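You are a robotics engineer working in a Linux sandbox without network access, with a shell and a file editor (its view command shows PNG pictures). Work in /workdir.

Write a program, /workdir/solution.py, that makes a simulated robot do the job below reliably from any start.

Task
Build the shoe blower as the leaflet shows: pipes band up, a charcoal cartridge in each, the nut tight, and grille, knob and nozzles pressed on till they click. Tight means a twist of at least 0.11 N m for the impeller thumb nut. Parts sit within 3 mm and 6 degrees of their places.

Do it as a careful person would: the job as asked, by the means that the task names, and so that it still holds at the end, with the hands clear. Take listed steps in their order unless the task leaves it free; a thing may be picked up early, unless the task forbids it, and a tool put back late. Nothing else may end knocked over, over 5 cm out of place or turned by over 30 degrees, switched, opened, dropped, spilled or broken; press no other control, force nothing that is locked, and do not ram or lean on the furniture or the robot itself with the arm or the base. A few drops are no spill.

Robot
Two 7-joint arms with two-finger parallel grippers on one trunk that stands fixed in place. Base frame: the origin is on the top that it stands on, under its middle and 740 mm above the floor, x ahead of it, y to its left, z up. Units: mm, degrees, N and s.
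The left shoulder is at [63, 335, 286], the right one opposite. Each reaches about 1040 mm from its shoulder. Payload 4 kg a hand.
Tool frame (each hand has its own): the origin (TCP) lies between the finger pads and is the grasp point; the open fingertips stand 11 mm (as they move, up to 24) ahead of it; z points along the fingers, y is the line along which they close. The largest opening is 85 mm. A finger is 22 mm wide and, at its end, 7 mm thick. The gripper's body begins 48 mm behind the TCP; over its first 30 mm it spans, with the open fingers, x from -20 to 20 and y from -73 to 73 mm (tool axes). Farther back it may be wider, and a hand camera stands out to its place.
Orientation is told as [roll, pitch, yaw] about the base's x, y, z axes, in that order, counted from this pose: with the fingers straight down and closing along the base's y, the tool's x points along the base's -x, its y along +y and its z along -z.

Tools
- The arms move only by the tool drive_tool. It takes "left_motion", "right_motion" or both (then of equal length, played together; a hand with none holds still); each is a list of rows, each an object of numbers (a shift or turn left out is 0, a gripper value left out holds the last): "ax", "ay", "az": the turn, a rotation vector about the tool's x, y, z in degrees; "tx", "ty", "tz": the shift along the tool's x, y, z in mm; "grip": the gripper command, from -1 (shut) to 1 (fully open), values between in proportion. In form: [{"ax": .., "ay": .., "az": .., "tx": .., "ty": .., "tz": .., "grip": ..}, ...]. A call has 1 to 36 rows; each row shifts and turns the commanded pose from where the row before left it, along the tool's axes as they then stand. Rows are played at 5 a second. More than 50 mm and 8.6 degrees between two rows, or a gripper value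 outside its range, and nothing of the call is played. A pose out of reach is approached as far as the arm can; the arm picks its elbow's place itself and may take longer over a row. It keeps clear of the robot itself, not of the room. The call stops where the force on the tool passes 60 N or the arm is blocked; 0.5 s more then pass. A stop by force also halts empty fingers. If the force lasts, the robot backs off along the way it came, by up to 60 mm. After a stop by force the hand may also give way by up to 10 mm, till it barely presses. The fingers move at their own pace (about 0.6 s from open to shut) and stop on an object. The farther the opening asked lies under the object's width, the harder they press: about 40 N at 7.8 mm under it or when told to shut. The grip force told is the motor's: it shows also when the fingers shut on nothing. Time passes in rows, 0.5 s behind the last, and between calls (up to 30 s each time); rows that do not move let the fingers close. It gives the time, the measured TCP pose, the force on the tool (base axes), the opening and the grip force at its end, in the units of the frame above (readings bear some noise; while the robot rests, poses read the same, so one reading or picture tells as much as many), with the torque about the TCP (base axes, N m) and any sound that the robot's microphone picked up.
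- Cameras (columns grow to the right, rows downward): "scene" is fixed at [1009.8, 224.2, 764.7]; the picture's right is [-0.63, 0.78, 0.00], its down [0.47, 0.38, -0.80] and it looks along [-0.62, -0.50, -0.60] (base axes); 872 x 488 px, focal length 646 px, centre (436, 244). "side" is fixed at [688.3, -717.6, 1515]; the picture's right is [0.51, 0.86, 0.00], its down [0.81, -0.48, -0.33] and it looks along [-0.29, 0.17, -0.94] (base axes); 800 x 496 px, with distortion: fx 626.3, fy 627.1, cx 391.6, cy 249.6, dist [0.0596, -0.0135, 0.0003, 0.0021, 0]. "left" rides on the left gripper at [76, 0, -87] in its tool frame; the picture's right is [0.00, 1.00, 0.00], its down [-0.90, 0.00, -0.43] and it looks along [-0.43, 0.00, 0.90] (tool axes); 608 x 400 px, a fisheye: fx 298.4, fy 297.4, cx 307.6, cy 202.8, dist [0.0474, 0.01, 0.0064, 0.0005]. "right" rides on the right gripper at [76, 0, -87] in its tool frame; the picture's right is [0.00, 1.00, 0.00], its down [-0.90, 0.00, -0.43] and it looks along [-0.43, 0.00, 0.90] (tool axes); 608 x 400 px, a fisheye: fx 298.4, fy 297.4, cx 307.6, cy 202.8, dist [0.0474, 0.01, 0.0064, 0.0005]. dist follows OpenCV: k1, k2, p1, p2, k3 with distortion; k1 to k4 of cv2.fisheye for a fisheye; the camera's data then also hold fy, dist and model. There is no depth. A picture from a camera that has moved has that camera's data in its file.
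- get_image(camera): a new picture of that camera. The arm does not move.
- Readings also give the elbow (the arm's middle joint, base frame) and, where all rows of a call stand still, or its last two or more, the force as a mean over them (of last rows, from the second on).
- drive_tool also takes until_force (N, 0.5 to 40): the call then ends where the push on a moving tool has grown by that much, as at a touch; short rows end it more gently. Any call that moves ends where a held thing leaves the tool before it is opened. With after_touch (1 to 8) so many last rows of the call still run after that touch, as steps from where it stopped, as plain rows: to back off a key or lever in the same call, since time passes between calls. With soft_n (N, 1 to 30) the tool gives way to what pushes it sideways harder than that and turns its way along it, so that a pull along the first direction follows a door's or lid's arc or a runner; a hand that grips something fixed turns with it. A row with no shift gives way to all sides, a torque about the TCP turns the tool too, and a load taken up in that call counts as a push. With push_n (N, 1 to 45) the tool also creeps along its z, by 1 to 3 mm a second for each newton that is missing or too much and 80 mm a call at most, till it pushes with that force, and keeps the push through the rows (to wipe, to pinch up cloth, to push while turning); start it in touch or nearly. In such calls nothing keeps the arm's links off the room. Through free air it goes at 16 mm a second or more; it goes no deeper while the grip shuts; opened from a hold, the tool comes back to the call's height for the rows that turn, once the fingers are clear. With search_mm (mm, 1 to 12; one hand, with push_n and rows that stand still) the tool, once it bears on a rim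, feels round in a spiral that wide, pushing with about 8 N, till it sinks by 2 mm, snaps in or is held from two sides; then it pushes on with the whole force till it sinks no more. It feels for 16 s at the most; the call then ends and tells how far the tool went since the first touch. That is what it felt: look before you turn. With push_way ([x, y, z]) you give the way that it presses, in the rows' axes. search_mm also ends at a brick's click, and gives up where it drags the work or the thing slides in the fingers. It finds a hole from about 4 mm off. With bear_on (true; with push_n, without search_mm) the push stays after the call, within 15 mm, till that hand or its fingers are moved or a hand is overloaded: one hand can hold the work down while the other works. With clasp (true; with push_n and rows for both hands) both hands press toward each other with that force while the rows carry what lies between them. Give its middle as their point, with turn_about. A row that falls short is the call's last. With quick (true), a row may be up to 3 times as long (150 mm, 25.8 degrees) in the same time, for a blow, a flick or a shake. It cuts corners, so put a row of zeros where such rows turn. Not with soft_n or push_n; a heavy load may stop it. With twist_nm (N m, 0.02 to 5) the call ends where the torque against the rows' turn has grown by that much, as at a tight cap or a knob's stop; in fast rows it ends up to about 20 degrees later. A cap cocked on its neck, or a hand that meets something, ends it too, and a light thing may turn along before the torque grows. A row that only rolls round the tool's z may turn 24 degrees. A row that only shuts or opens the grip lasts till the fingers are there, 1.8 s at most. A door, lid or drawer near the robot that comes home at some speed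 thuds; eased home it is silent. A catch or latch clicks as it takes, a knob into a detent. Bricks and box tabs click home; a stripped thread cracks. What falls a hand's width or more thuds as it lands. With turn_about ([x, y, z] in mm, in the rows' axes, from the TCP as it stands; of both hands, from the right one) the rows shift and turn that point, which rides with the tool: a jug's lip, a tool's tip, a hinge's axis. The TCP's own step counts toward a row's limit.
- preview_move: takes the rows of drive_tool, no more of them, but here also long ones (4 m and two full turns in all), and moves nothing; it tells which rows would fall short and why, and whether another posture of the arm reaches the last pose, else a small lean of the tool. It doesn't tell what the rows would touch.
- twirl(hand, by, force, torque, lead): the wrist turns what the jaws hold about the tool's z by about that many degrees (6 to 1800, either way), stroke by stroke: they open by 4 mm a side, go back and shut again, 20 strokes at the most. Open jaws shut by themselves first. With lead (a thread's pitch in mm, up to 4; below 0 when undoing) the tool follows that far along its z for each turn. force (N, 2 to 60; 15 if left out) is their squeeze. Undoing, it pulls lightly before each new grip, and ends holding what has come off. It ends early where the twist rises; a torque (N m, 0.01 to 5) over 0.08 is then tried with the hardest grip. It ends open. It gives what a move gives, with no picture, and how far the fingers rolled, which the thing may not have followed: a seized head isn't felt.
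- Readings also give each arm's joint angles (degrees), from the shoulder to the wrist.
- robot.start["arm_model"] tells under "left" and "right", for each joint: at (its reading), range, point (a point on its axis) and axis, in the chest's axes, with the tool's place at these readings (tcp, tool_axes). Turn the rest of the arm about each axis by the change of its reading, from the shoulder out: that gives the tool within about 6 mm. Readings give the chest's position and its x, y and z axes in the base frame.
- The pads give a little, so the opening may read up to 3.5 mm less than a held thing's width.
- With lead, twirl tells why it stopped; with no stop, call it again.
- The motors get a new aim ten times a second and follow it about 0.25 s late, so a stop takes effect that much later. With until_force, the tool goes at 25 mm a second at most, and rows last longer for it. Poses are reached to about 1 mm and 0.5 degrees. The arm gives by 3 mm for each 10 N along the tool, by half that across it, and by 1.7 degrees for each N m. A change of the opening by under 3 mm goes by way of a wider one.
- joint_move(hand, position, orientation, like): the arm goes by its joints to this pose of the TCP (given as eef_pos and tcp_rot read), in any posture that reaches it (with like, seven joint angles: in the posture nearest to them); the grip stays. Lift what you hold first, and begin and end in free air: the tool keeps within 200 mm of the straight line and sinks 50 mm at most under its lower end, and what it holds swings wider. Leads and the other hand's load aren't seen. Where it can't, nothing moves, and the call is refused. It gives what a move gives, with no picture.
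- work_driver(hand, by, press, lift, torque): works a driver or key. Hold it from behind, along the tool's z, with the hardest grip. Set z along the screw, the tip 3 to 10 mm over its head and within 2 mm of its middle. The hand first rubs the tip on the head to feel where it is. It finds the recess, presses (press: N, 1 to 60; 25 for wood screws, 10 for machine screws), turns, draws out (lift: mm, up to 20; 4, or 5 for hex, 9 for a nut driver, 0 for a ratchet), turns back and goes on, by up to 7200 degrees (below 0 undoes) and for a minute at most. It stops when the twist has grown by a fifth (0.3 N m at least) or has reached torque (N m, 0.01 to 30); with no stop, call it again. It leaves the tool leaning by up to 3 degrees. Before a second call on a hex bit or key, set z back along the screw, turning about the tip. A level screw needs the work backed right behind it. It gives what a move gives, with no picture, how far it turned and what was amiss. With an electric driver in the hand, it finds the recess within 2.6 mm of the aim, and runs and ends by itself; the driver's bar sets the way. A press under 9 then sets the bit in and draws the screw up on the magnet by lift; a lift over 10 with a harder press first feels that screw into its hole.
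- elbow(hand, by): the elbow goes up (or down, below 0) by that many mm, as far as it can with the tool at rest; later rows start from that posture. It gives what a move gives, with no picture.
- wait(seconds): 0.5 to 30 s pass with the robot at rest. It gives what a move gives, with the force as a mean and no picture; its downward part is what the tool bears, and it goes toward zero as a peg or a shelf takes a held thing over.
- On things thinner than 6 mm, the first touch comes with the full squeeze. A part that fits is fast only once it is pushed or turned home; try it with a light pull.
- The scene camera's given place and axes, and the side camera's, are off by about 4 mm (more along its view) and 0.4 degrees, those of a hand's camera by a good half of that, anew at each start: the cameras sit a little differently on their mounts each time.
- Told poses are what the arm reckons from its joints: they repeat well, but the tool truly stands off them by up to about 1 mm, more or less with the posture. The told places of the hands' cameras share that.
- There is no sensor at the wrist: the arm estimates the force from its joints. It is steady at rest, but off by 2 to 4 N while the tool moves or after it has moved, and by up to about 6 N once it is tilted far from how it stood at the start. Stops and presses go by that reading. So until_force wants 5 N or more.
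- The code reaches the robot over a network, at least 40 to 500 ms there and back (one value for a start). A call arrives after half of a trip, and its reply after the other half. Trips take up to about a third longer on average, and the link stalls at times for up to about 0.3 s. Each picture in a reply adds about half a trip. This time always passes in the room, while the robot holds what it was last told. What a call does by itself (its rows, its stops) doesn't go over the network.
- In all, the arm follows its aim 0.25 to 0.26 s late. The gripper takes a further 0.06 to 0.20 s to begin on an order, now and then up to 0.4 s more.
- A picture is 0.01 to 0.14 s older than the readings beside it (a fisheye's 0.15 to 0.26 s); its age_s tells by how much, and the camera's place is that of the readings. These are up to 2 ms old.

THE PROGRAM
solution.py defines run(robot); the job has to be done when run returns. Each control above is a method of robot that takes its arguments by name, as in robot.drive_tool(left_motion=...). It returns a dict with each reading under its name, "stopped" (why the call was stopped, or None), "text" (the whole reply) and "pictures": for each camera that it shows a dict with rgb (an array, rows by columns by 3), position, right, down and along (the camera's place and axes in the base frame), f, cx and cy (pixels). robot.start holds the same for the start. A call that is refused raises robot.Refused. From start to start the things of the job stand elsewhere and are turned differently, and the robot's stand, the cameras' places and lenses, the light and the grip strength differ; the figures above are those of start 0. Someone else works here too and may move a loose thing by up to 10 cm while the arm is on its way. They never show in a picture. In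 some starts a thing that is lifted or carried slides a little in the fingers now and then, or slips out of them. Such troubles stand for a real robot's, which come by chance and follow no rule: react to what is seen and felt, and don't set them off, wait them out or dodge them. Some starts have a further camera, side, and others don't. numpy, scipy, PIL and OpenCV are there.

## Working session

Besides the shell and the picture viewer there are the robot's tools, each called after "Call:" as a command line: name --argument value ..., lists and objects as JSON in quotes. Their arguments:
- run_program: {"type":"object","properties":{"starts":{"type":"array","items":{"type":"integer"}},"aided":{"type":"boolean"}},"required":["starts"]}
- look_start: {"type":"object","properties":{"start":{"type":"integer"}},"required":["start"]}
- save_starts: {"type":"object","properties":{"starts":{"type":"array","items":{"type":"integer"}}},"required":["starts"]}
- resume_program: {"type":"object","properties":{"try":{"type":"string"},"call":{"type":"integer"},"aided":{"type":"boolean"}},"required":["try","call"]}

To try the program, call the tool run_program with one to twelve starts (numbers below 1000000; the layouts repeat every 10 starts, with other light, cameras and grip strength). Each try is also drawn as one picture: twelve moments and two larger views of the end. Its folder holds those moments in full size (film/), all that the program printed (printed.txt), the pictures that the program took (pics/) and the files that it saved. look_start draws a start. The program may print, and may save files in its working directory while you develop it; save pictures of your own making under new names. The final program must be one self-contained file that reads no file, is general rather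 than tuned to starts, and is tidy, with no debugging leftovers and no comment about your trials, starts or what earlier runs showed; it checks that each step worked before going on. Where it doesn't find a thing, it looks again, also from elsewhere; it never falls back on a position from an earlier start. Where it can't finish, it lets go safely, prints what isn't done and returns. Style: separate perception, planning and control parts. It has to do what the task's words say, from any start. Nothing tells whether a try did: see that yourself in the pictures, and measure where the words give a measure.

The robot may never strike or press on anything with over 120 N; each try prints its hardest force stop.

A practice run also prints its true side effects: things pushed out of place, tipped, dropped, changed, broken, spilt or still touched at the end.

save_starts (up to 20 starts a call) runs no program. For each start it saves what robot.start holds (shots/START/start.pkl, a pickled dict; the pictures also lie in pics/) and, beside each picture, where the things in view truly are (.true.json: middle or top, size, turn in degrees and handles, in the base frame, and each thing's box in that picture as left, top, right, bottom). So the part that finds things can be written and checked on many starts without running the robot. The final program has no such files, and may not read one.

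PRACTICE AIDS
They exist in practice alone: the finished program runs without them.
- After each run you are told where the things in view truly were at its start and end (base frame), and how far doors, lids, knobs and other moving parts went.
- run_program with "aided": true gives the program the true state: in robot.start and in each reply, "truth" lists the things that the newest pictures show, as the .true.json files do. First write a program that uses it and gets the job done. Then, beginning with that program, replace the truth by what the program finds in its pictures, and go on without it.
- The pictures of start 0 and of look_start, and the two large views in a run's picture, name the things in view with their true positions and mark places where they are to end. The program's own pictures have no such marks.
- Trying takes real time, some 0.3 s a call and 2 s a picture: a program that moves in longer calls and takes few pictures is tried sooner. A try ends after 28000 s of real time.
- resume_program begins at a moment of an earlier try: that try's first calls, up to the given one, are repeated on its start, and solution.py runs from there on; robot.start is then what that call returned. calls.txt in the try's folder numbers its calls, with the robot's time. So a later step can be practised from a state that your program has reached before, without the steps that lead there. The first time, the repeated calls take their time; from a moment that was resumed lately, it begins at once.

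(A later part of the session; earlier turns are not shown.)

```bash
cd /workdir; cat dev/flip.py; cat dev/rec.py; cat dev/seg.sh; cat dev/sum.py
```

```text
# ---- development: the nut and a pipe are turned upside down first, then have to be mounted
def _fbuild(s):
    s.park_left_arm(); s.attempt(s.calibrate); s.attempt(partial(s.survey, KINDS))
    STEPS[:] = [(IMPELLER, FAN), (NUT, FAN), (PIPE, SOCKETS[1])] + [st for st in STEPS[2:] if st != (PIPE, SOCKETS[1])]
    for kind, spot in STEPS[:3]:
        if kind is not IMPELLER:
            p = s.choose(kind, spot); s.bench.forget(kind, p.at); s.bench.taken.append(p)
            s.lost = Stray(kind, p.at + kind.height / 2 * UP, -UP)
        try: s.attempt(partial(s.mount_part, kind, spot))
        except Trouble: _log('FAILED', kind.name); s.leave(); s.bench.done.append((kind, spot))
        s.lost = None
Builder.build = _fbuild
import sys,re,glob
# recovery summary: rec.py RUNGLOB
for d in sorted(glob.glob('/workdir/runs/'+sys.argv[1])):
    L=open(d+'/log.txt').read().split('\n'); print('==',d.split('/')[-1],[l for l in L if l.startswith('END')]); cur='';pic=0;last=None
    for l in L:
        if l.startswith('  pic'): pic=int(l.split()[1])
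        if l.startswith('MOUNT_PART') and l!=last:
            if '!' in cur: print(cur)
            cur='%s@%d:'%(l.split()[1][:4],pic); last=l
        elif l.startswith('!!'): cur+=' !drop' if 'injected' in l else ' !![%d %s]'%(pic,l[11:64])
        elif l.startswith('      measured'):
            m=re.search(r'(\[.*?\]) t(\d+) b\S+ f(\S+)',l); cur+=' none' if 'measured None' in l else ' <%d:%s t%s f%s%s>'%(pic,','.join(m[1][1:-1].replace('.','').split()[:2]),m[2],m[3].split('.')[0],'' if '<' in l else ' ?')
        elif l.startswith('      preview False'): cur+='x'
        elif l.startswith('SET_DOWN'): cur+=' set(l%s)'%re.search(r'l(-?\d+) ',l)[1]
        elif l.startswith('PICK_UP') and '!' in cur: cur+=' pick'
        elif l.startswith('FAILED'): cur+=' FAILED'
        elif l.startswith('Traceback'): cur+=' TRACEBACK'
    if '!' in cur: print(cur)
#!/bin/bash
# seg.sh RUN from_pic to_pic [width]
awk -v a=$2 -v b=$3 '/^  pic /{n=$2} n>=a && n<=b' /workdir/runs/$1/log.txt | sed 's/stopped in row/row/; s/until_force=/uf/; s/^ *//' | cut -c1-${4:-170}
import sys,re,glob
# one line per attempt: sum.py RUNGLOB [all]
for d in sorted(glob.glob('/workdir/runs/'+sys.argv[1])):
    L=open(d+'/log.txt').read().split('\n'); print('==',d.split('/')[-1],[l for l in L if l.startswith('END')],*[l.strip()[6:] for l in L if l.startswith('      mount')])
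    cur='';pic=0;odd=False
    def flush():
        if cur and (odd or len(sys.argv)>2): print(cur)
    for i,l in enumerate(L):
        if l.startswith('  pic'): pic=int(l.split()[1])
        if l.startswith('MOUNT_PART'): flush(); cur='%s@%d:'%(l.split()[1][:4],pic); odd=False; n=0
        elif l.startswith('!!'): cur+=' !![%d %s]'%(pic,l[11:70]); odd=True
        elif l.startswith('      plan'): pl=re.search(r'l(-?\d+) roll (-?\d+)',l); 
        elif l.startswith('INSERT'): cur+=' L%s/r%s'%pl.groups()
        elif l.startswith('LOWER'):
            z=[x for x in L[i+1:i+5] if x.startswith('      held')]; n+=1
            cur+=' %s>%s%s'%(l.split()[1][:-2],re.search(r'(-?[\d.]+) *\] tilt',z[0])[1][:5] if z else '?','*' if 'snap' in L[i+1] else ''); odd|=n>(3 if cur[:4]=='nozz' else 1)
        elif l.startswith('RELEASE'):
            z=[x for x in L[i+1:i+7] if x.startswith('      part')]
            if z:
                m=re.search(r's([\d.]+) v[\d.]+ off \[ *(\S+) +(\S+)',z[0]); g=(float(m[2])**2+float(m[3])**2)**.5; cur+=' chk s%s d%.1f'%(m[1],g); odd|=g>2 or float(m[1])<.53
        elif 'TWIST' in l: cur+=' tw%s/%s'%(l.split()[3][0],l.split()[5]); odd|=cur.count(' tw')>3
        elif 'SLID' in l: cur+=' SLID@%d'%pic; odd=True
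        elif l.startswith('    TEXT') and 'left hand' not in l: cur+=' SHORT'; odd=True
    flush()
```

```bash
cd /workdir; python dev/rec.py '026_*'; for s in 80 81 83 87 89; do echo == $s; cat runs/026_start$s/printed.txt | head; done
```

```text
== 026_start80 ['END real 686 cpu 52 pics 64']
nut@17: <19:443,-546 t180 f0> set(l-2) set(l28) set(l28) <21:451,-539 t0 f0> !![28 Trouble the nut slides past the thread, so it is upsi] <31:450,-539 t180 f0> set(l-2) set(l28) set(l28) <33:450,-540 t0 f0> pick !![34 Trouble the nut is not where it was seen] none <39:412,-483 t0 f0> pick
pipe@47: <49:102,81 t180 f10> set(l-62) set(l-62) <51:451,-539 t0 f-0> !![52 Trouble the pipe stands band down] <54:451,-539 t180 f0> set(l-62) set(l-62) <56:451,-540 t0 f-0> pick
== 026_start81 ['END real 470 cpu 32 pics 47']
impe@9: !![14 BaseMoved the base has been moved]
nut@20: <22:395,-668 t180 f-0> set(l-2) set(l28) set(l28) <24:391,-661 t0 f-0 ?> !![31 Trouble the nut slides past the thread, so it is upsi] <34:391,-661 t180 f-0> set(l-2) set(l28) set(l28) <36:391,-659 t0 f-0> pick
pipe@45: <47:117,-53 t180 f9> !![47 Missing the fallen pipe cannot be stood up] FAILED
== 026_start83 ['END real 723 cpu 74 pics 64']
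nut@18: <20:450,-593 t180 f-0> set(l-2) set(l28) set(l28) <22:479,-511 t0 f-0> !![28 Trouble the nut slides past the thread, so it is upsi] <31:480,-512 t180 f-0 ?> set(l-2) set(l28) set(l28) <33:481,-510 t0 f-0> pick
pipe@44: <46:152,-55 t180 f8> !![46 Trouble the fingers missed the pipe] <48:152,-55 t180 f8> !![48 Trouble the fingers missed the pipe] <50:152,-54 t180 f9> !![50 Trouble the fingers missed the pipe] <52:153,-54 t180 f9> !![52 Trouble the fingers missed the pipe] <54:153,-55 t180 f8> !![54 Trouble the fingers missed the pipe] <56:153,-55 t180 f8> !![56 Trouble the fingers missed the pipe] <58:153,-55 t180 f8> !![58 Trouble the fingers missed the pipe] <60:154,-55 t180 f9> !![60 Trouble the fingers missed the pipe] <62:154,-55 t180 f9> !![62 Trouble the fingers missed the pipe] <64:154,-55 t180 f9> !![64 Trouble the fingers missed the pipe] FAILED
== 026_start87 ['END real 155 cpu 17 pics 24']
nut@19: <21:696,-315 t180 f-0> !![21 Missing the fallen nut cannot be stood up] FAILED
pipe@22: <24:139,-89 t180 f10> !![24 Missing the fallen pipe cannot be stood up] FAILED
== 026_start89 ['END real 442 cpu 36 pics 51']
nut@18: <20:494,-606 t180 f0> !![20 Trouble the fingers missed the nut] none <25:480,-549 t0 f0> pick
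pipe@35: <37:112,-134 t180 f9> set(l13) set(l28) set(l28) <39:480,-480 t0 f-0> !![40 Trouble the pipe stands band down] <42:480,-480 t180 f0> set(l-62) set(l-62) <44:481,-481 t0 f-0> pick
== 80
== 81
== 83
== 87
== 89
```

```bash
cd /workdir; cat src/00_head.py src/10_kit.py src/28_bench.py src/25_strays.py
```

```text
"""Builds the shoe blower in the leaflet's order.

Units are mm, degrees, N and s; places are in the robot's base frame.
The file has five parts: the kit, perception, planning, control and the job.
"""
from collections.abc import Callable
from contextlib import suppress
from dataclasses import dataclass, field, replace
from functools import cache, cached_property, partial
from itertools import combinations, product
from operator import itemgetter

import cv2
import numpy as np
from scipy.spatial.transform import Rotation


class Trouble(Exception):
    """A step that did not work out."""


def turn(axis, degrees):
    return Rotation.from_euler(axis, degrees, degrees=True).as_matrix()


def wrap(degrees):
    return (degrees + 180.0) % 360.0 - 180.0


def bearing(vector):
    return np.degrees(np.arctan2(vector[1], vector[0]))


def toward(degrees):
    angle = np.radians(degrees)
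    return np.stack([np.cos(angle), np.sin(angle), np.zeros_like(angle)], -1)


def point(xy, z):
    return np.array([xy[0], xy[1], z], float)


def gap(a, b):
    """Level distance between two places."""
    return float(np.hypot(a[0] - b[0], a[1] - b[1]))


def outside(*excesses):
    """Distance from a box, given by how far a point exceeds it along each of its axes; below 0 inside."""
    return np.sqrt(sum(np.maximum(excess, 0) ** 2 for excess in excesses)) + np.minimum(np.max(excesses, axis=0), 0)


def ranked(rated):
    """Of pairs of a merit and a thing, the things from the best on."""
    return [thing for _, thing in sorted(rated, key=itemgetter(0), reverse=True)]


UP = np.array([0.0, 0.0, 1.0])


# ------------------------------------------------------------------ The kit

# How the picture changes across an edge.
ANY, BRIGHTER, DARKER, REDDER, GREENER = 0, 1, -1, 2, -2


@dataclass(frozen=True)
class Kind:
    """A kind of part. All of them are round and stand on their foot."""
    name: str
    colour: str
    profile: tuple       # its outer shape from the foot up, as radius and height
    face: tuple          # radii at which its top shows its colour
    tips: float          # height of the fingertips over its foot when it is gripped
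    mouth: float         # height of its foot where it first meets its mate
    seat: float          # height of its foot when it is home
    rims: tuple = ()     # edges on its top: radius, depth, and the step from inside to outside
    sole: tuple = ()     # the same for its underside
    bands: tuple = ()    # edges on its wall: height, and the step from above to below
    foot: float = 0.0    # height of its foot where it is laid out
    sunk: float = 0.0    # how much of it its mate hides
    squash: float = 0.0  # how much narrower the fingers may make it
    clicks: bool = False
    alike: bool = False  # whether its two ends look the same
    touch: float = 9.0   # the push with which it is tried on its mate

    @cached_property
    def radius(self):
        return max(radius for radius, _ in self.profile)

    @cached_property
    def height(self):
        return self.profile[-1][1]

    @cached_property
    def size(self):
        """How far it reaches from its middle."""
        return np.hypot(self.radius, self.height / 2)

    @cached_property
    def width(self):
        """The opening at which the fingers hold it."""
        return 2 * self.radius - self.squash

    @cached_property
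    def shoulder(self):
        """Height at which its upright wall ends."""
        return max(z for radius, z in self.profile if radius > self.radius - 1.5)

    def rest(self, tilt):
        """How high its middle is over what it rests on, at this tilt."""
        angle = np.radians(tilt)
        return max(radius * abs(np.sin(angle)) + (self.height / 2 - z) * np.cos(angle) for radius, z in self.profile)


def drum(radius, height, lower_bevel, upper_bevel):
    return ((radius - lower_bevel, 0), (radius, lower_bevel),
            (radius, height - upper_bevel), (radius - upper_bevel, height))


def dome(radius, bottom, top):
    return tuple((radius * np.cos(angle), bottom + (top - bottom) * np.sin(angle))
                 for angle in np.linspace(0, 1.5, 16))


IMPELLER = Kind("impeller", "red", drum(22.8, 18, 0.1, 0.1), face=(5, 14, 21), tips=5, mouth=90, seat=61,
                rims=((19.3, 0, ANY), (6.85, 0, ANY), (3.25, 0, BRIGHTER)), sole=((3.25, 0, BRIGHTER),))
NUT = Kind("nut", "pale", drum(10.9, 12, 0.3, 0.55), face=(6, 8), tips=3, mouth=90, seat=85,
           rims=((3.05, 0, BRIGHTER),), sole=((3.05, 0, BRIGHTER),), alike=True)
COWL = Kind("cowl", "dark", drum(28.9, 46, 1.2, 0.4), face=(22, 26.5), tips=25, mouth=91, seat=58,
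            rims=((20.6, 4, ANY),), sole=((24.8, 0, ANY),), sunk=7)
PAD = Kind("filter pad", "yellow", drum(24.45, 14, 0.45, 0.9), face=(6, 14, 21), tips=5.8, mouth=104, seat=99.5,
           sunk=4, squash=15, alike=True)
GRILLE = Kind("grille", "teal", drum(28.75, 14, 0.1, 0.2), face=(5, 13, 20, 26.5), tips=3, mouth=114, seat=104,
              rims=((25.35, 0, BRIGHTER), (21.4, 0, DARKER), (18.15, 0, BRIGHTER), (14.4, 0, DARKER),
                    (11.2, 0, BRIGHTER)),
              sole=((25.35, 0, BRIGHTER), (18.15, 11, BRIGHTER), (14.4, 11, DARKER), (11.2, 11, BRIGHTER)),
              clicks=True)
KNOB = Kind("knob", "dark", drum(14.9, 18, 0.55, 1.4), face=(4, 9, 12.5), tips=2.5, mouth=74, seat=60,
            sole=((3.1, 0, BRIGHTER),), clicks=True, touch=13.0)
PIPE = Kind("pipe", "grey", drum(15.95, 130, 1.4, 0.1), face=(14.2,), tips=96, mouth=78, seat=58,
            rims=((12.35, 0, BRIGHTER),), sole=((12.35, 0, BRIGHTER),), bands=((104.2, REDDER), (112.1, GREENER)),
            foot=10, sunk=20)
CARTRIDGE = Kind("cartridge", "dark", drum(11.7, 40, 1.5, 0.8), face=(4, 9), tips=28, mouth=188, seat=162,
                 bands=((6.85, BRIGHTER), (33.35, DARKER), (38.6, BRIGHTER)), sunk=26, alike=True)
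NOZZLE = Kind("nozzle", "teal", ((20.5, 0), *dome(20, 27.4, 46)), face=(6, 12, 17), tips=6, mouth=193, seat=178,
              sole=((16.2, 0, BRIGHTER),), clicks=True)
KINDS = (IMPELLER, NUT, COWL, PAD, GRILLE, KNOB, PIPE, CARTRIDGE, NOZZLE)

# The base in its own frame: x along the row of sockets, y toward them.
DECK_Z, DECK_HALF = 58.0, np.array([155.0, 83.0])
FAN, TIMER = (-45.0, -38.0), (85.0, -38.0)
SOCKETS = [(x, 47.8) for x in (-117.0, -39.0, 39.0, 117.0)]
RING_RADIUS, RING_Z, SHAFT_Z = 33.3, 64.3, 90.0
SOCKET_BORE, SOCKET_RADIUS, SOCKET_Z = 16.2, 21.0, 78.1

# The leaflet's steps: which part goes where on the base.
STEPS = ([(kind, FAN) for kind in (IMPELLER, NUT, COWL, PAD, GRILLE)] + [(KNOB, TIMER)]
         + [(kind, socket) for kind in (PIPE, CARTRIDGE, NOZZLE) for socket in SOCKETS])
NUT_HOME, NUT_TURNS = 79.0, 6


@dataclass(eq=False)
class Part:
    kind: Kind
    at: np.ndarray       # middle of its foot
    score: float = 1.0

    @property
    def column(self):
        """The upright cylinder that it fills: x, y, radius, bottom, top."""
        return (*self.at[:2], self.kind.radius, self.at[2], self.at[2] + self.kind.height)


@dataclass(frozen=True)
class Stray:
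    """A part that has fallen and lies anyhow."""
    kind: Kind
    middle: np.ndarray
    axis: np.ndarray = field(default_factory=UP.copy)     # from its foot to its top

    @property
    def tilt(self):
        return np.degrees(np.arccos(np.clip(self.axis[2], -1, 1)))

    @property
    def floor(self):
        """Height of its lowest point."""
        return self.middle[2] - self.kind.rest(self.tilt)

    @property
    def flipped(self):
        return replace(self, axis=-self.axis)

    def covers(self, at):
        """Whether this place lies within it, as seen from above."""
        ends = self.middle + np.outer((-0.5, 0.5), self.kind.height * self.axis)
        return min(gap(at, on_axis) for on_axis in np.linspace(*ends, 20)) < self.kind.radius + 5


@dataclass(frozen=True)
class Base:
    at: np.ndarray
    yaw: float

    def place(self, xy, z=0.0):
        return self.at + turn("z", self.yaw) @ point(xy, z)

    def distance(self, points):
        """How far these points are from its body, which is taken as wide as its skirt."""
        own = (points - self.at) @ turn("z", self.yaw)
        return outside(*np.moveaxis(np.abs(own) - (*DECK_HALF, DECK_Z), -1, 0))


def tip_ahead(opening):
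    """How far the fingertips stand ahead of the TCP."""
    return 24.3 - 13.3 * (opening / 85.0) ** 2.5


def gripper_shapes(opening):
    """Convex shapes that enclose the gripper, by their corners in the tool frame."""
    half, tip = opening / 2, tip_ahead(opening)
    finger = [(11, half, tip), (11, half + 7, tip), (14, half + 21, tip - 28), (14, half, tip - 55)]
    links = [(20, half, tip - 38), (20, half + 42, tip - 38), (20, 75, -65), (20, half, -65)]
    palm = [(20, 0, -47), (20, 75, -47), (40, 75, -75), (40, 0, -75)]
    return [np.array([(face * x, side * y, z) for x, y, z in shape for face in (-1, 1)])
            for shape in (finger, links, palm) for side in (-1, 1)]


class Space:
    """The room over the table, in cells. A cell is known to be free once wood has been seen through it."""
    CELL, CORNER, SHAPE = 20.0, np.array([-300, -1100, 0]), np.array([65, 80, 15])

    def __init__(self):
        self.free = np.zeros(self.SHAPE, bool)

    def note(self, view):
        middles = self.CORNER + self.CELL * (np.moveaxis(np.indices(self.SHAPE), 0, -1) + 0.5)
        self.free |= view.read(cv2.erode(view.colours["wood"], np.ones((7, 7))), middles) > 0.8

    def doubt(self, points):
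        """The share of these points that are not known to be free."""
        cells = np.clip((points - self.CORNER) // self.CELL, 0, self.SHAPE - 1).astype(int)
        return 1 - self.free[tuple(cells.T)].mean()


@dataclass
class Bench:
    """What is known of the things on the table."""
    within_reach: Callable                        # tells whether a place can hold a part of the kit
    base: Base = None
    loose: list = field(default_factory=list)
    taken: list = field(default_factory=list)     # the parts that were picked up, as they stood
    done: list = field(default_factory=list)      # the steps that are done
    space: Space = field(default_factory=Space)

    @property
    def mounted(self):
        """Columns of the mounted parts, in the base's own frame."""
        return [Part(kind, point(spot, NUT_HOME if kind is NUT else kind.seat)).column for kind, spot in self.done]

    @property
    def fixtures(self):
        """Columns of all that stands on the base."""
        own = self.mounted + [(*xy, SOCKET_RADIUS, DECK_Z, SOCKET_Z) for xy in SOCKETS]
        own += [(*FAN, RING_RADIUS, DECK_Z, RING_Z), (*FAN, 3, DECK_Z, SHAFT_Z), (*TIMER, 9, DECK_Z, KNOB.mouth)]
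        return [(*self.base.place((x, y))[:2], *rest) for x, y, *rest in own]

    @property
    def columns(self):
        pegs = [(*part.at[:2], 11, 0, 55) for part in self.taken if part.at[2] > 0]
        return self.fixtures + pegs + [part.column for part in self.loose]

    @property
    def waiting(self):
        """Columns of the loose parts of which a step is still to come."""
        return [part.column for part in self.loose if part.kind in dict(STEPS[len(self.done):])]

    @property
    def tallest(self):
        return max([PIPE.foot + PIPE.height] + [top for *_, top in self.mounted])

    def known(self, kind):
        return [part for part in self.loose if part.kind is kind]

    def lacks(self, kind):
        """How many more parts of this kind the remaining steps need than are known."""
        return sum(step[0] is kind and step not in self.done for step in STEPS) - len(self.known(kind))

    def has(self, at):
        """Whether this point lies within a part that is known."""
        columns = self.fixtures[:len(self.mounted)] + self.waiting
        return any(gap(column, at) < column[2] and at[2] < column[4] for column in columns)

    def forget(self, kind, at):
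        self.loose = [part for part in self.loose if part.kind is not kind or gap(part.at, at) > kind.radius]

    def note(self, view):
        """Brings the loose parts up to date with a view, and returns those that it shows."""
        self.loose = [part for part in self.loose
                      if share(view.read(view.colours["wood"], top_face(part.kind, part.at[None])))[0] < 0.6]
        seen = [part for part in find_parts(view, self.base, self.fixtures) if self.within_reach(part.at)]
        for new in seen:
            for old in self.loose:
                if gap(old.at, new.at) < 0.8 * (old.kind.radius + new.kind.radius):
                    if old.kind is new.kind:
                        old.score, new.score = 0, min(old.score + new.score, 2)
                    else:
                        old.score, new.score = old.score - new.score, new.score - old.score
            self.loose = [part for part in self.loose + [new] if part.score > 0]
        return seen


def attitudes(kind, tilts):
    """Pairs of a tilt and the bearing that the top has tilted toward, close enough for a part of this kind."""
    count = max(20, kind.height / 2.5)
    return [(tilt, direction) for tilt in tilts for direction in
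            np.linspace(0, 360, max(round(count * np.sin(np.radians(tilt))), 1), endpoint=False)]


def tilted_outline(kind, tilt, eye):
    """The outline of a part that has tilted toward x, about its middle."""
    axes, half = turn("y", tilt), kind.height / 2 * UP
    edges = part_outline(kind, eye @ axes + half)
    edges[:, :3] -= half
    edges[:, :9] = (edges[:, :9].reshape(-1, 3) @ axes.T).reshape(-1, 9)
    return edges


@cache
def skin(kind):
    """Points all over a part, from its middle, and their normals, each as long as its patch is large."""
    radii, heights = np.array([(0, 0), *kind.profile, (0, kind.height)]).T
    length = np.r_[0, np.cumsum(np.hypot(np.diff(radii), np.diff(heights)))]
    marks = np.linspace(0, length[-1], 25)
    r, z = (np.interp(marks, length, values)[:, None, None] for values in (radii, heights - kind.height / 2))
    points = r[1::2] * circle(12) + z[1::2] * UP
    normals = r[1::2] * (np.diff(z[::2], axis=0) * circle(12) - np.diff(r[::2], axis=0) * UP)
    return points.reshape(-1, 3), normals.reshape(-1, 3)


def coverage(view, kind, middles, tilt, direction, scale, unseen):
    """How much of a part at each of these middles, scaled about it, has the kind's colour."""
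    points, normals = (values @ (turn("z", direction) @ turn("y", tilt)).T for values in skin(kind))
    shown = np.maximum((view.at - middles) @ normals.T, 0)
    coloured = np.nan_to_num(view.read(view.colours[kind.colour], middles[:, None] + scale * points), nan=unseen)
    return (shown * coloured).sum(1) / shown.sum(1)


def likeness(*pose):
    """How well a patch of the kind's colour, and no more of it, matches a part at each of the middles."""
    return 2 * (coverage(*pose, scale=0.95, unseen=0.2) - coverage(*pose, scale=1.41, unseen=0.3))


def fit_stray(views, kind, middle, tilt, direction, rise=0.2, reach=6):
    """Fits a part of about this pose to its edges; it may be off by reach, and in height by rise.

    Returns the part, the share of its outline that lies on edges, and how many samples of that are in view.
    """
    outline, steps = partial(tilted_outline, kind, tilt), np.arange(-reach, reach + 1, 1.5)
    middle, axes = strongest(views[0], outline, middle, turn("z", direction), (steps, steps, [0]))
    spread = (5, 5, rise, 0, 6 * (tilt % 90 > 0), 10 * (tilt % 180 > 0))
    found = fit(views, outline, middle, axes, spread, (6.0, 4.0, 2.5, 1.5))
    count = found.seen * sum(len(outline((view.at - found.at) @ found.axes)) for view in views)
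    return Stray(kind, found.at, found.axes @ turn("y", tilt)[:, 2]), found.support, count


def spot_strays(view, kind, base, columns):
    """Where, apart from the columns, a view's colours may show a fallen part of this kind; the likeliest first."""
    pixels = 3.0 * np.argwhere((view.free * view.colours[kind.colour])[::3, ::3] > 0.5)[:, ::-1]
    x, y, radius, _, top = np.array(columns, float).T
    poses = []
    for tilt, floor in product((0, 90), (0, DECK_Z)):
        middles = view.lift(pixels, floor + kind.rest(tilt))
        taken = (np.hypot(middles[:, :1] - x, middles[:, 1:2] - y) < radius) & (middles[:, 2:] < top)
        on_deck = base.distance(middles * (1, 1, 0)) < 0
        on_wood = share(view.read(view.colours["wood"], middles[:, None] + 1.4 * kind.size * circle(16))) > 0.35
        close = np.linalg.norm(middles - view.at, axis=1) < 1.6 * view.at[2]
        middles = middles[(on_deck if floor else on_wood & ~on_deck) & close & ~taken.any(1)]
        for attitude in attitudes(kind, [tilt]):
            scores = likeness(view, kind, middles, *attitude)
            poses += [(score, middle, *attitude) for score, middle in zip(scores, middles) if score > 0.55]
    poses.sort(key=itemgetter(0), reverse=True)
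    rated = []
    while poses and len(rated) < 8:
        score, middle, *_ = poses[0]
        alike = {pose[2:]: pose[1] for pose in reversed(poses) if gap(pose[1], middle) < kind.size}
        poses = [pose for pose in poses if gap(pose[1], middle) >= kind.size]
        stray, support, _ = max((fit_stray([view], kind, at, *attitude) for attitude, at in alike.items()),
                                key=itemgetter(1))
        rated.append((score * support, stray))
    return ranked(entry for entry in rated if entry[0] > 0.3)


def comb_deck(view, kind, base):
    """Where a view's edges may show a fallen part on the deck, against whose white a grey one has no colour."""
    places = product(range(-144, 145, 24), range(-72, 73, 24))
    fits = [fit_stray([view], kind, base.place(xy, DECK_Z + kind.rest(tilt)), tilt, direction, reach=15)
            for xy, (tilt, direction) in product(places, attitudes(kind, (0, 90)))]
    return ranked(((support - 0.3) * count, stray) for stray, support, count in fits if support > 0.4)


def measure_stray(views, guess):
    """Fits a part that lies anyhow near a guess to views from two sides; None if they do not show one."""
    kind = guess.kind
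    lying = product(attitudes(kind, range(18, 180, 18)), (0, DECK_Z))
    standing = product(attitudes(kind, (0, 180)), (DECK_Z, *range(0, 200, 5)))
    poses = []
    for (tilt, direction), floor in (*lying, *standing):
        middle = point(guess.middle, floor + kind.rest(tilt))
        for step in (10, 5, 2.5, 1.2):
            middles = middle + step * np.vstack([np.zeros(3), circle(8)])
            scores = np.mean([likeness(view, kind, middles, tilt, direction) for view in views], axis=0)
            middle = middles[scores.argmax()]
        poses.append((scores.max(), middle, tilt, direction, floor))
    least, rated = max(0.7 * max(score for score, *_ in poses), 0.25), []
    poses = [pose for score, *pose in poses if score > least]
    poses += [(guess.middle, round(way.tilt), bearing(way.axis), round(way.floor)) for way in (guess, guess.flipped)]
    for middle, tilt, direction, floor in poses:
        propped = tilt % 90 > 0 or floor not in (0, DECK_Z)
        stray, support, count = fit_stray(views, kind, middle, tilt, direction, 1.5 if propped else 0.2)
        merit = (support - 0.4 - propped * (0.05 if kind is NOZZLE else 0.2)) * count + 2 * stray.axis @ guess.axis
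        if max(coverage(view, kind, stray.middle[None], tilt, direction, 0.9, 0) for view in views) > 0.4:
            rated.append((merit, stray, support))
    _, stray, support = max(rated, key=itemgetter(0), default=(0, None, 0))
    if support < 0.48:
        return None
    ends_alike = kind.alike or (kind is PIPE and abs(stray.axis[2]) > 0.95)
    return stray.flipped if ends_alike and stray.axis @ guess.axis < 0 else stray
```

```bash
cd /workdir; cat src/50_job.py
```

```text
# ------------------------------------------------------------------ The job

TOUCH = 9.0                      # the push that counts as a touch
PRESSES = (15.0, 22.0, 30.0)     # the pushes that are tried in turn on a part that has to click
NUT_PINCH = 17.0                 # an opening at which the fingers slip on the nut before they can strip it
NUT_TIGHT, NUT_FIRM = 0.15, 0.22  # the twist that the nut has to hold, and the one that it is then given


class BaseMoved(Trouble):
    """The base is no longer where it was."""


class Missing(Trouble):
    """A thing was looked for everywhere in vain."""


class Builder:
    """Carries out the leaflet's steps with the right arm and its camera."""

    def __init__(self, robot):
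        self.robot, self.arm = robot, Arm(robot, "right")
        self.reach, self.bench = self.arm.reach, Bench(self.arm.reach.serves)
        self.mount, self.wood = np.zeros(6), None
        self.hold = None     # the part in the fingers
        self.lost = None     # what is known of this step's part, once it has fallen
        self.tight = False

    # Looking

    def look(self):
        if self.hold and not self.arm.holds(self.hold.opening):
            raise Dropped("it slipped out of the fingers")
        view = View(self.robot.get_image(camera="right")["pictures"]["right"], self.mount, self.wood)
        view.hide_hand(self.arm.at, self.arm.axes, self.arm.read("opening"))
        if self.wood is None:
            self.wood = view.wood = wood_tone([view])
        if self.hold:
            self.hold.track(view)
        else:
            self.bench.space.note(view)
        return view

    @property
    def safe_height(self):
        part = self.hold or self.lost
        return travel_height(self.bench, part and part.kind)

    def look_from(self, pose):
        self.arm.travel(pose, self.safe_height, None if self.hold else OPEN)
        return self.look()

    def lookouts(self, near=None):
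        """Poses to look at the table from, first from both sides of a given place."""
        poses = [self.reach.pose(*place) for place in LOOKOUTS]
        if near is not None:
            distance = np.clip(gap(near, self.reach.shoulder), 220, 580)
            poses[:0] = [self.reach.pose(distance, self.reach.outward(near), 270, roll) for roll in (0, 130)]
        return list(filter(self.reach.allows, (pose.raised(self.safe_height) for pose in poses)))

    def find_base(self):
        for pose in self.lookouts(self.bench.base and self.bench.base.at):
            view = self.look_from(pose)
            found = measure_base(view, search_base(view), self.bench.mounted, rough=True)
            if found.support > 0.6 and found.seen > 0.55:
                self.bench.base = found.as_base
                return
        raise Missing("the base was not found")

    def check_base(self, view, spot, glance=False):
        """Makes sure that the base has stayed, and takes over its new fit; of a glance only a good one."""
        found = measure_base(view, self.bench.base, self.bench.mounted)
        if glance and found.seen < 0.2:
            return
        if found.support < 0.5 or gap(found.as_base.place(spot), self.bench.base.place(spot)) > 8:
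            raise BaseMoved("the base has been moved")
        if found.support > 0.8 or not glance:
            self.bench.base = found.as_base

    def calibrate(self):
        """Finds the base, and from views of it from four sides how the camera sits on its mount."""
        self.find_base()
        middle = self.bench.base.at
        distance, outward = np.clip(gap(middle, self.reach.shoulder), 150, 560), self.reach.outward(middle)
        poses = [self.reach.pose(distance, outward, 200, roll) for roll in (-135, -45, 45, 135)]
        views = [self.look_from(self.reach.lifted(pose)) for pose in poses]
        found = measure_mount(views, self.bench.base)
        if found.support < 0.8:
            raise Trouble("the base was not seen clearly")
        self.bench.base, self.mount, self.wood = found.as_base, found.mount, wood_tone(views)

    def survey(self, kinds, near=None):
        """Looks around until enough parts of these kinds are known."""
        for pose in self.lookouts(near):
            if all(self.bench.lacks(kind) <= 0 for kind in kinds):
                return
            self.bench.note(self.look_from(pose))

    # Picking up

    def choose(self, kind, spot):
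        """Chooses one of the parts of this kind that stand ready and looks at it from above; None if there is none."""
        near = self.arm.at
        for _ in range(8):
            if not self.bench.known(kind):
                self.survey([kind], near)
            if not self.bench.known(kind):
                break
            part, grasp = plan_grasp(self.reach, self.bench, self.bench.known(kind), spot)
            near = part.at
            self.bench.forget(kind, near)
            for seen in self.bench.note(self.look_from(grasp.raised(near[2] + kind.height + 80))):
                if seen.kind is kind and gap(seen.at, near) < 15:
                    return seen
        return None

    def seize(self, kind, grasp):
        """Lowers the open fingers to this grasp and closes them on a part."""
        if self.arm.shift(grasp.at - self.arm.at, step=5, force=TOUCH):
            raise Trouble(f"the fingers met something beside the {kind.name}")
        self.arm.clasp(kind.width if kind.squash else 0)
        if not self.arm.holds(kind.width) or self.arm.read("opening") > kind.width + 4:
            raise Trouble(f"the fingers missed the {kind.name}")

    def pick_up(self, part, spot):
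        """Takes an upright part, after a look at it from close by."""
        kind, (_, grasp) = part.kind, plan_grasp(self.reach, self.bench, [part], spot)
        overhead = gap(grasp.at, self.arm.at) < 25 and np.abs(grasp.axes - self.arm.axes).max() < 0.2
        self.arm.travel(grasp.raised(part.at[2] + kind.height + 36), 0 if overhead else self.safe_height,
                        loose_opening(kind))
        view = self.look()
        found = measure_part(view, kind, part.at, 4.5)
        self.bench.forget(kind, part.at)
        if found.support < 0.45:
            raise Trouble(f"the {kind.name} is not where it was seen")
        if kind is PIPE and band_shows(view, found.at[None])[0] < 0.3:
            self.lost = Stray(kind, found.at + kind.height / 2 * UP, -UP)
            raise Trouble("the pipe stands band down")
        foot, grasp = point(found.at, part.at[2]), grasp.shifted(point(found.at - part.at, 0))
        if gap(grasp.at, self.arm.at) > 0.8:
            self.arm.shift(point(grasp.at - self.arm.at, 0))
        self.seize(kind, grasp)
        self.hold = Hold(kind, self.look(), foot, turn("z", self.arm.pose.heading), self.arm.read("opening"))
        self.bench.taken.append(Part(kind, foot))
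        self.arm.clicked = False
        self.arm.shift(55 * UP, step=10)
        self.look()

    def fetch(self, kind, spot):
        part = None if self.lost else self.choose(kind, spot)
        if part is None:
            self.lost = self.lost or Stray(kind, self.arm.at)
            part = self.retrieve()
        self.pick_up(part, spot)

    def release(self):
        kind, self.hold = self.hold.kind, None
        self.arm.grip(loose_opening(kind))
        self.arm.shift((kind.height - kind.tips + 25) * UP, step=20)

    def put_back(self):
        """Stands the held part where it came from."""
        hold, heading = self.hold, self.reach.outward(self.hold.origin)
        self.look_from(carrying_pose(hold, self.arm.pose, hold.origin + 55 * UP, heading))
        self.arm.shift(point(hold.origin - hold.foot, 0))
        self.arm.shift((hold.origin[2] - hold.foot[2] - 1) * UP, step=5, force=TOUCH)
        self.release()
        if not self.lost:
            self.bench.loose.append(Part(hold.kind, hold.origin))

    # Getting a fallen part back

    def look_past_known(self, pose):
        """A view from this pose, without the things that are known."""
        view = self.look_from(pose)
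        view.hide_behind(self.bench.fixtures + self.bench.waiting)
        return view

    def guesses(self):
        """Where the lost part may lie: where it was last, and then what looks like it from the lookouts."""
        kind, tried = self.lost.kind, []
        yield self.lost
        by_colour = partial(spot_strays, columns=self.bench.columns + POLE)
        searches = [(by_colour, pose) for pose in self.lookouts(self.lost.middle)]
        searches[2:2] = [(comb_deck, pose) for pose in self.lookouts(self.bench.base.at)[:2]]
        for search, pose in searches:
            strays = search(self.look_past_known(pose), kind, self.bench.base)
            for stray in [stray for stray in strays if self.reach.serves(stray.middle)][:2]:
                if not any(gap(stray.middle, old.middle) < 15 and abs(stray.axis @ old.axis) > 0.9 for old in tried):
                    tried.append(stray)
                    yield stray

    def find_lost(self):
        """Examines one guess after the other from two sides, until one proves to be the lost part."""
        for guess in self.guesses():
            distance = np.clip(gap(guess.middle, self.reach.shoulder), 215, 580)
            z = self.safe_height if guess.middle[2] > DECK_Z else travel_height(self.bench)
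            views = [self.look_past_known(self.reach.pose(distance, self.reach.outward(guess.middle), z, roll))
                     for roll in (-55, 55)]
            stray = measure_stray(views, guess)
            if stray and not self.bench.has(stray.middle):
                for view in views:
                    self.bench.note(view)
                self.bench.loose = [part for part in self.bench.loose if not stray.covers(part.at)]
                return stray
        raise Missing(f"no {self.lost.kind.name} was found")

    def first_in_reach(self, ways, poses_of):
        """The first of these ways whose poses the arm would get through."""
        for way in ways[:60]:
            first, *others = stops = poses_of(way)
            poses = self.reach.route(self.arm.pose, first, self.safe_height)
            if self.arm.reaches(poses + [pose for leg in zip(stops, others) for pose in self.reach.way(*leg)]):
                return way
        raise Missing(f"the fallen {self.lost.kind.name} cannot be stood up")

    def set_down(self, kind, pose, height):
        """Carries what the fingers hold to this pose by way of a height, sets it down by touch and lets go."""
        self.arm.travel(pose.shifted(15 * UP), height)
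        self.arm.shift(pose.at - 2 * UP - self.arm.at, step=2, force=TOUCH)
        self.arm.grip(loose_opening(kind))
        self.arm.shift(6 * UP)

    def stand_up(self, stray):
        """Carries a fallen part to a clear place on the table and turns it upright there."""
        kind = stray.kind
        grasp, grip = self.first_in_reach(plan_lifts(self.reach, self.bench, stray), lambda way: way[:1])
        self.arm.travel(grasp.shifted(50 * UP), self.safe_height, loose_opening(kind))
        place, poses = self.first_in_reach(plan_standing(self.reach, self.bench, kind, grip), lambda way: way[1][:3])
        self.seize(kind, grasp)
        self.set_down(kind, poses[0], self.safe_height)
        self.lost = Stray(kind, point(place, kind.height / 2))
        for grasp, turned in zip(poses[1::2], poses[2::2]):
            self.arm.move(grasp.shifted(6 * UP))
            self.seize(kind, grasp)
            self.set_down(kind, turned, kind.size + 50)
        self.arm.shift((kind.height + 20) * UP, step=20)

    def retrieve(self):
        """Finds the lost part and sees to it that it stands upright on the table or the rack."""
        for _ in range(5):
            stray = self.lost = self.find_lost()
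            for floor in (0, stray.kind.foot):
                if stray.tilt < 5 and abs(stray.floor - floor) < 4:
                    return Part(stray.kind, point(stray.middle, floor))
            self.stand_up(stray)
        raise Trouble(f"the {self.lost.kind.name} does not stay upright")

    # Putting in place

    def mouth_in(self, view, spot, guess):
        """Where the mouth for the held part stands. That of a pipe is measured on the pipe itself."""
        kind = self.hold.kind
        if kind not in (CARTRIDGE, NOZZLE):
            return self.bench.base.place(spot, kind.mouth)
        if kind is NOZZLE:
            view.hide_part(CARTRIDGE, point(guess, CARTRIDGE.seat + CARTRIDGE.sunk), np.eye(3))
        found = measure_part(view, PIPE, point(guess, PIPE.seat), 3, sunk=90)
        return point(found.at if found.support > 0.65 else guess, kind.mouth)

    def hover(self, spot):
        """Brings the held part high over its spot; returns where the mouth is."""
        hold, kind = self.hold, self.hold.kind
        if abs(hold.tilt) > 4 and kind is not PIPE:
            raise Trouble(f"the {kind.name} has tilted in the fingers")
        _, pose = best_pose(self.reach, self.bench, kind, self.bench.base.place(spot, kind.seat),
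                            self.arm.pose.lean - hold.tilt)
        if pose is None:
            raise Trouble(f"the {kind.name} does not reach its place as it is held")
        foot = self.bench.base.place(spot, kind.mouth + 55) - 15 * toward(pose.heading)
        view = self.look_from(carrying_pose(hold, self.arm.pose, foot, pose.heading))
        self.check_base(view, spot)
        return self.mouth_in(view, spot, self.bench.base.place(spot))

    def line_up(self, spot, mouth):
        """Stands the held part upright just over the mouth; returns where that is, as seen from there."""
        hold = self.hold
        for corrections in range(4):
            goal = mouth + (13 if hold.kind is NOZZLE else 7) * UP
            if abs(hold.tilt) > 4 and hold.kind is not PIPE:
                raise Trouble(f"the {hold.kind.name} has tilted in the fingers")
            if abs(hold.tilt) > 1.2:
                self.arm.move(carrying_pose(hold, self.arm.pose, goal, self.arm.pose.heading))
            elif gap(goal, hold.foot) > 0.3 + 0.2 * corrections or abs(goal[2] - hold.foot[2]) > 3:
                self.arm.shift(goal - hold.foot, step=15)
            else:
                break
            view = self.look()
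            self.check_base(view, spot, glance=True)
            mouth = self.mouth_in(view, spot, mouth)
        return mouth

    def lower(self, force):
        """Lowers the held part until it pushes with this force; returns how far it still is from home."""
        kind = self.hold.kind
        self.arm.shift((kind.seat - (0 if kind.squash else 10) - self.hold.foot[2]) * UP, step=2, force=force)
        view = self.look()
        left = self.hold.foot[2] - kind.seat
        if left < (-8.5 if kind is NUT else -6):
            raise BaseMoved(f"the {kind.name} met nothing")
        if kind is NUT and left < -3:
            self.check_base(view, FAN, glance=True)
            self.lost = Stray(NUT, self.hold.origin, -UP)
            raise Trouble("the nut slides past the thread, so it is upside down")
        return left

    def push_home(self):
        """Tries the held part where it is; tells whether it went home, with a click if it has one."""
        left = self.lower(self.hold.kind.touch)
        if not self.hold.kind.clicks:
            return left < 2.2
        for force in PRESSES:
            if left < 7 and not self.arm.clicked:
                left = self.lower(force)
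        return self.arm.clicked

    def insert(self, spot):
        """Lines the held part up and feels for the mouth with light touches until it is home."""
        hold = self.hold
        for _ in range(2):
            aim = Aim(self.line_up(spot, self.hover(spot)))
            for _ in range(14):
                if self.push_home():
                    return
                aim.missed(hold.foot)
                self.arm.shift((hold.kind.mouth + 3 - hold.foot[2]) * UP)
                self.look()
                if abs(hold.tilt) > 1.2:
                    break
                self.arm.shift(point(aim.best - hold.foot, 0))
        raise Trouble(f"the {hold.kind.name} does not go in")

    def in_place(self, kind, spot):
        """Looks from two sides whether a part sits in its place."""
        for roll in (0, 100):
            foot = self.bench.base.place(spot, kind.seat)
            pose = Pose(foot + (kind.height + 55) * UP, self.reach.outward(foot) + roll)
            view = self.look_from(self.reach.lifted(pose.raised(self.safe_height)))
            self.check_base(view, spot)
            if shows_part(view, kind, self.bench.base.place(spot, kind.seat), 3):
                return True
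        return False

    def mount_part(self, kind, spot):
        if (kind, spot) not in self.bench.done:
            if not self.hold:
                self.fetch(kind, spot)
            self.insert(spot)
            self.bench.done.append((kind, spot))
            self.release()
            if shows_part(self.look(), kind, self.bench.base.place(spot, kind.seat), 3):
                return
        if not self.in_place(kind, spot):
            self.bench.done.pop()
            self.lost = Stray(kind, self.bench.base.place(spot, kind.mouth))
            raise Trouble(f"the {kind.name} is not in its place")

    def run_down(self, stroke):
        """Turns the nut stroke by stroke; tells whether it came to hold against the twist."""
        arc = stroke[0].heading - stroke[-1].heading
        for turns in np.arange(arc, 360 * (NUT_TURNS + 3), arc) / 360:
            if gap(stroke[0].at, self.arm.at) > 1.2:
                self.arm.move(stroke[0])
            self.arm.grip(NUT_PINCH)
            if not self.arm.holds(2 * NUT.radius):
                raise BaseMoved("the fingers missed the nut")
            self.arm.follow(stroke[1:], start=stroke[0])
            self.arm.grip(loose_opening(NUT))
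            if turns < NUT_TURNS:
                self.arm.follow(stroke[-2::-1], start=stroke[-1])
            elif self.arm.twist(NUT_TIGHT):
                self.arm.twist(NUT_FIRM)
                return True
            else:
                self.arm.follow(self.reach.way(self.arm.pose, stroke[-1]) + stroke[-2::-1], loose_opening(NUT))
        return False

    def tighten(self):
        """Screws the nut, which rests on the shaft, down tight."""
        stroke = plan_stroke(self.reach, self.bench.base.place(FAN, NUT_HOME))
        over = stroke[len(stroke) // 2].shifted(45 * UP)
        if gap(over.at, self.arm.at) > 10:
            self.look_from(over)
        self.arm.move(over, loose_opening(NUT))
        self.check_base(self.look(), FAN)
        stroke = plan_stroke(self.reach, self.bench.base.place(FAN, NUT_HOME))
        self.arm.move(stroke[0].shifted(20 * UP))
        if self.arm.shift(stroke[0].at - self.arm.at, step=4, force=TOUCH):
            raise Trouble("the fingers met something beside the nut")
        held = self.run_down(stroke)
        self.arm.shift(35 * UP)
        view = self.look()
        self.check_base(view, FAN)
        self.tight = held and shows_part(view, NUT, self.bench.base.place(FAN, NUT_HOME), 2)
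        if not self.tight:
            raise Trouble("the nut is not tight")

    # Dealing with troubles

    def back_out(self):
        """Takes the hand out of the work, empty."""
        if self.hold:
            self.put_back()
        else:
            self.arm.grip(min(self.arm.read("opening") + 10, OPEN))
            self.arm.shift(30 * UP)

    def unstick(self):
        """Takes the arm up and into an easy posture."""
        pose = self.lookouts()[0]
        with suppress(Stuck):
            if not self.hold:
                self.back_out()
            self.arm.shift(max(pose.at[2] - self.arm.at[2], 0) * UP, step=30)
        self.arm.reset(pose)

    def note_loss(self):
        """Notes that the part has left the fingers. Over its spot it may have gone in, which is checked next."""
        hold, self.hold = self.hold, None
        if hold or self.lost:
            self.lost = Stray((hold or self.lost).kind, self.arm.at)
        if hold and (self.arm.clicked or not hold.kind.clicks):
            step = STEPS[len(self.bench.done)]
            if gap(self.arm.at, self.bench.base.place(step[1])) < 25:
                self.bench.done.append(step)

    def attempt(self, action):
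        """Carries out an action; after a trouble it puts that right and begins the action again."""
        remedy = None
        for tries_left in range(9, -1, -1):
            try:
                if remedy:
                    remedy()
                return action()
            except Trouble as trouble:
                if isinstance(trouble, Dropped):
                    self.note_loss()
                if isinstance(trouble, Missing) or not tries_left:
                    raise
                remedy = {BaseMoved: self.look_for_base, Stuck: self.unstick}.get(type(trouble), self.back_out)

    def look_for_base(self):
        if not self.hold:
            self.back_out()
        self.find_base()

    def park_left_arm(self):
        idle = Arm(self.robot, "left")
        aside = idle.reach.pose(340, 45, 400, 60)
        try:
            idle.travel(aside, 0)
        except Stuck:
            idle.reset(aside)

    def build(self):
        self.park_left_arm()
        self.attempt(self.calibrate)
        self.attempt(partial(self.survey, KINDS))
        for kind, spot in STEPS:
            self.attempt(partial(self.mount_part, kind, spot))
            self.lost = None
            if kind is NUT:
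                self.attempt(self.tighten)

    def leave(self):
        """Lets go of what the hand holds and takes it clear of the work."""
        with suppress(Trouble):
            if self.hold:
                self.put_back()
        with suppress(Trouble):
            self.arm.grip(min(self.arm.read("opening") + 14, OPEN))
            self.arm.travel(self.lookouts()[0], self.safe_height, OPEN)

    def left_undone(self):
        steps = [f"fit the {kind.name}" for kind, _ in STEPS[len(self.bench.done):]]
        return steps if self.tight else ["tighten the nut"] + steps


def run(robot):
    builder = Builder(robot)
    try:
        builder.build()
    except (Trouble, robot.Refused) as trouble:
        print(f"Stopped: {trouble}. Not done: {', '.join(builder.left_undone())}.")
    builder.leave()
```

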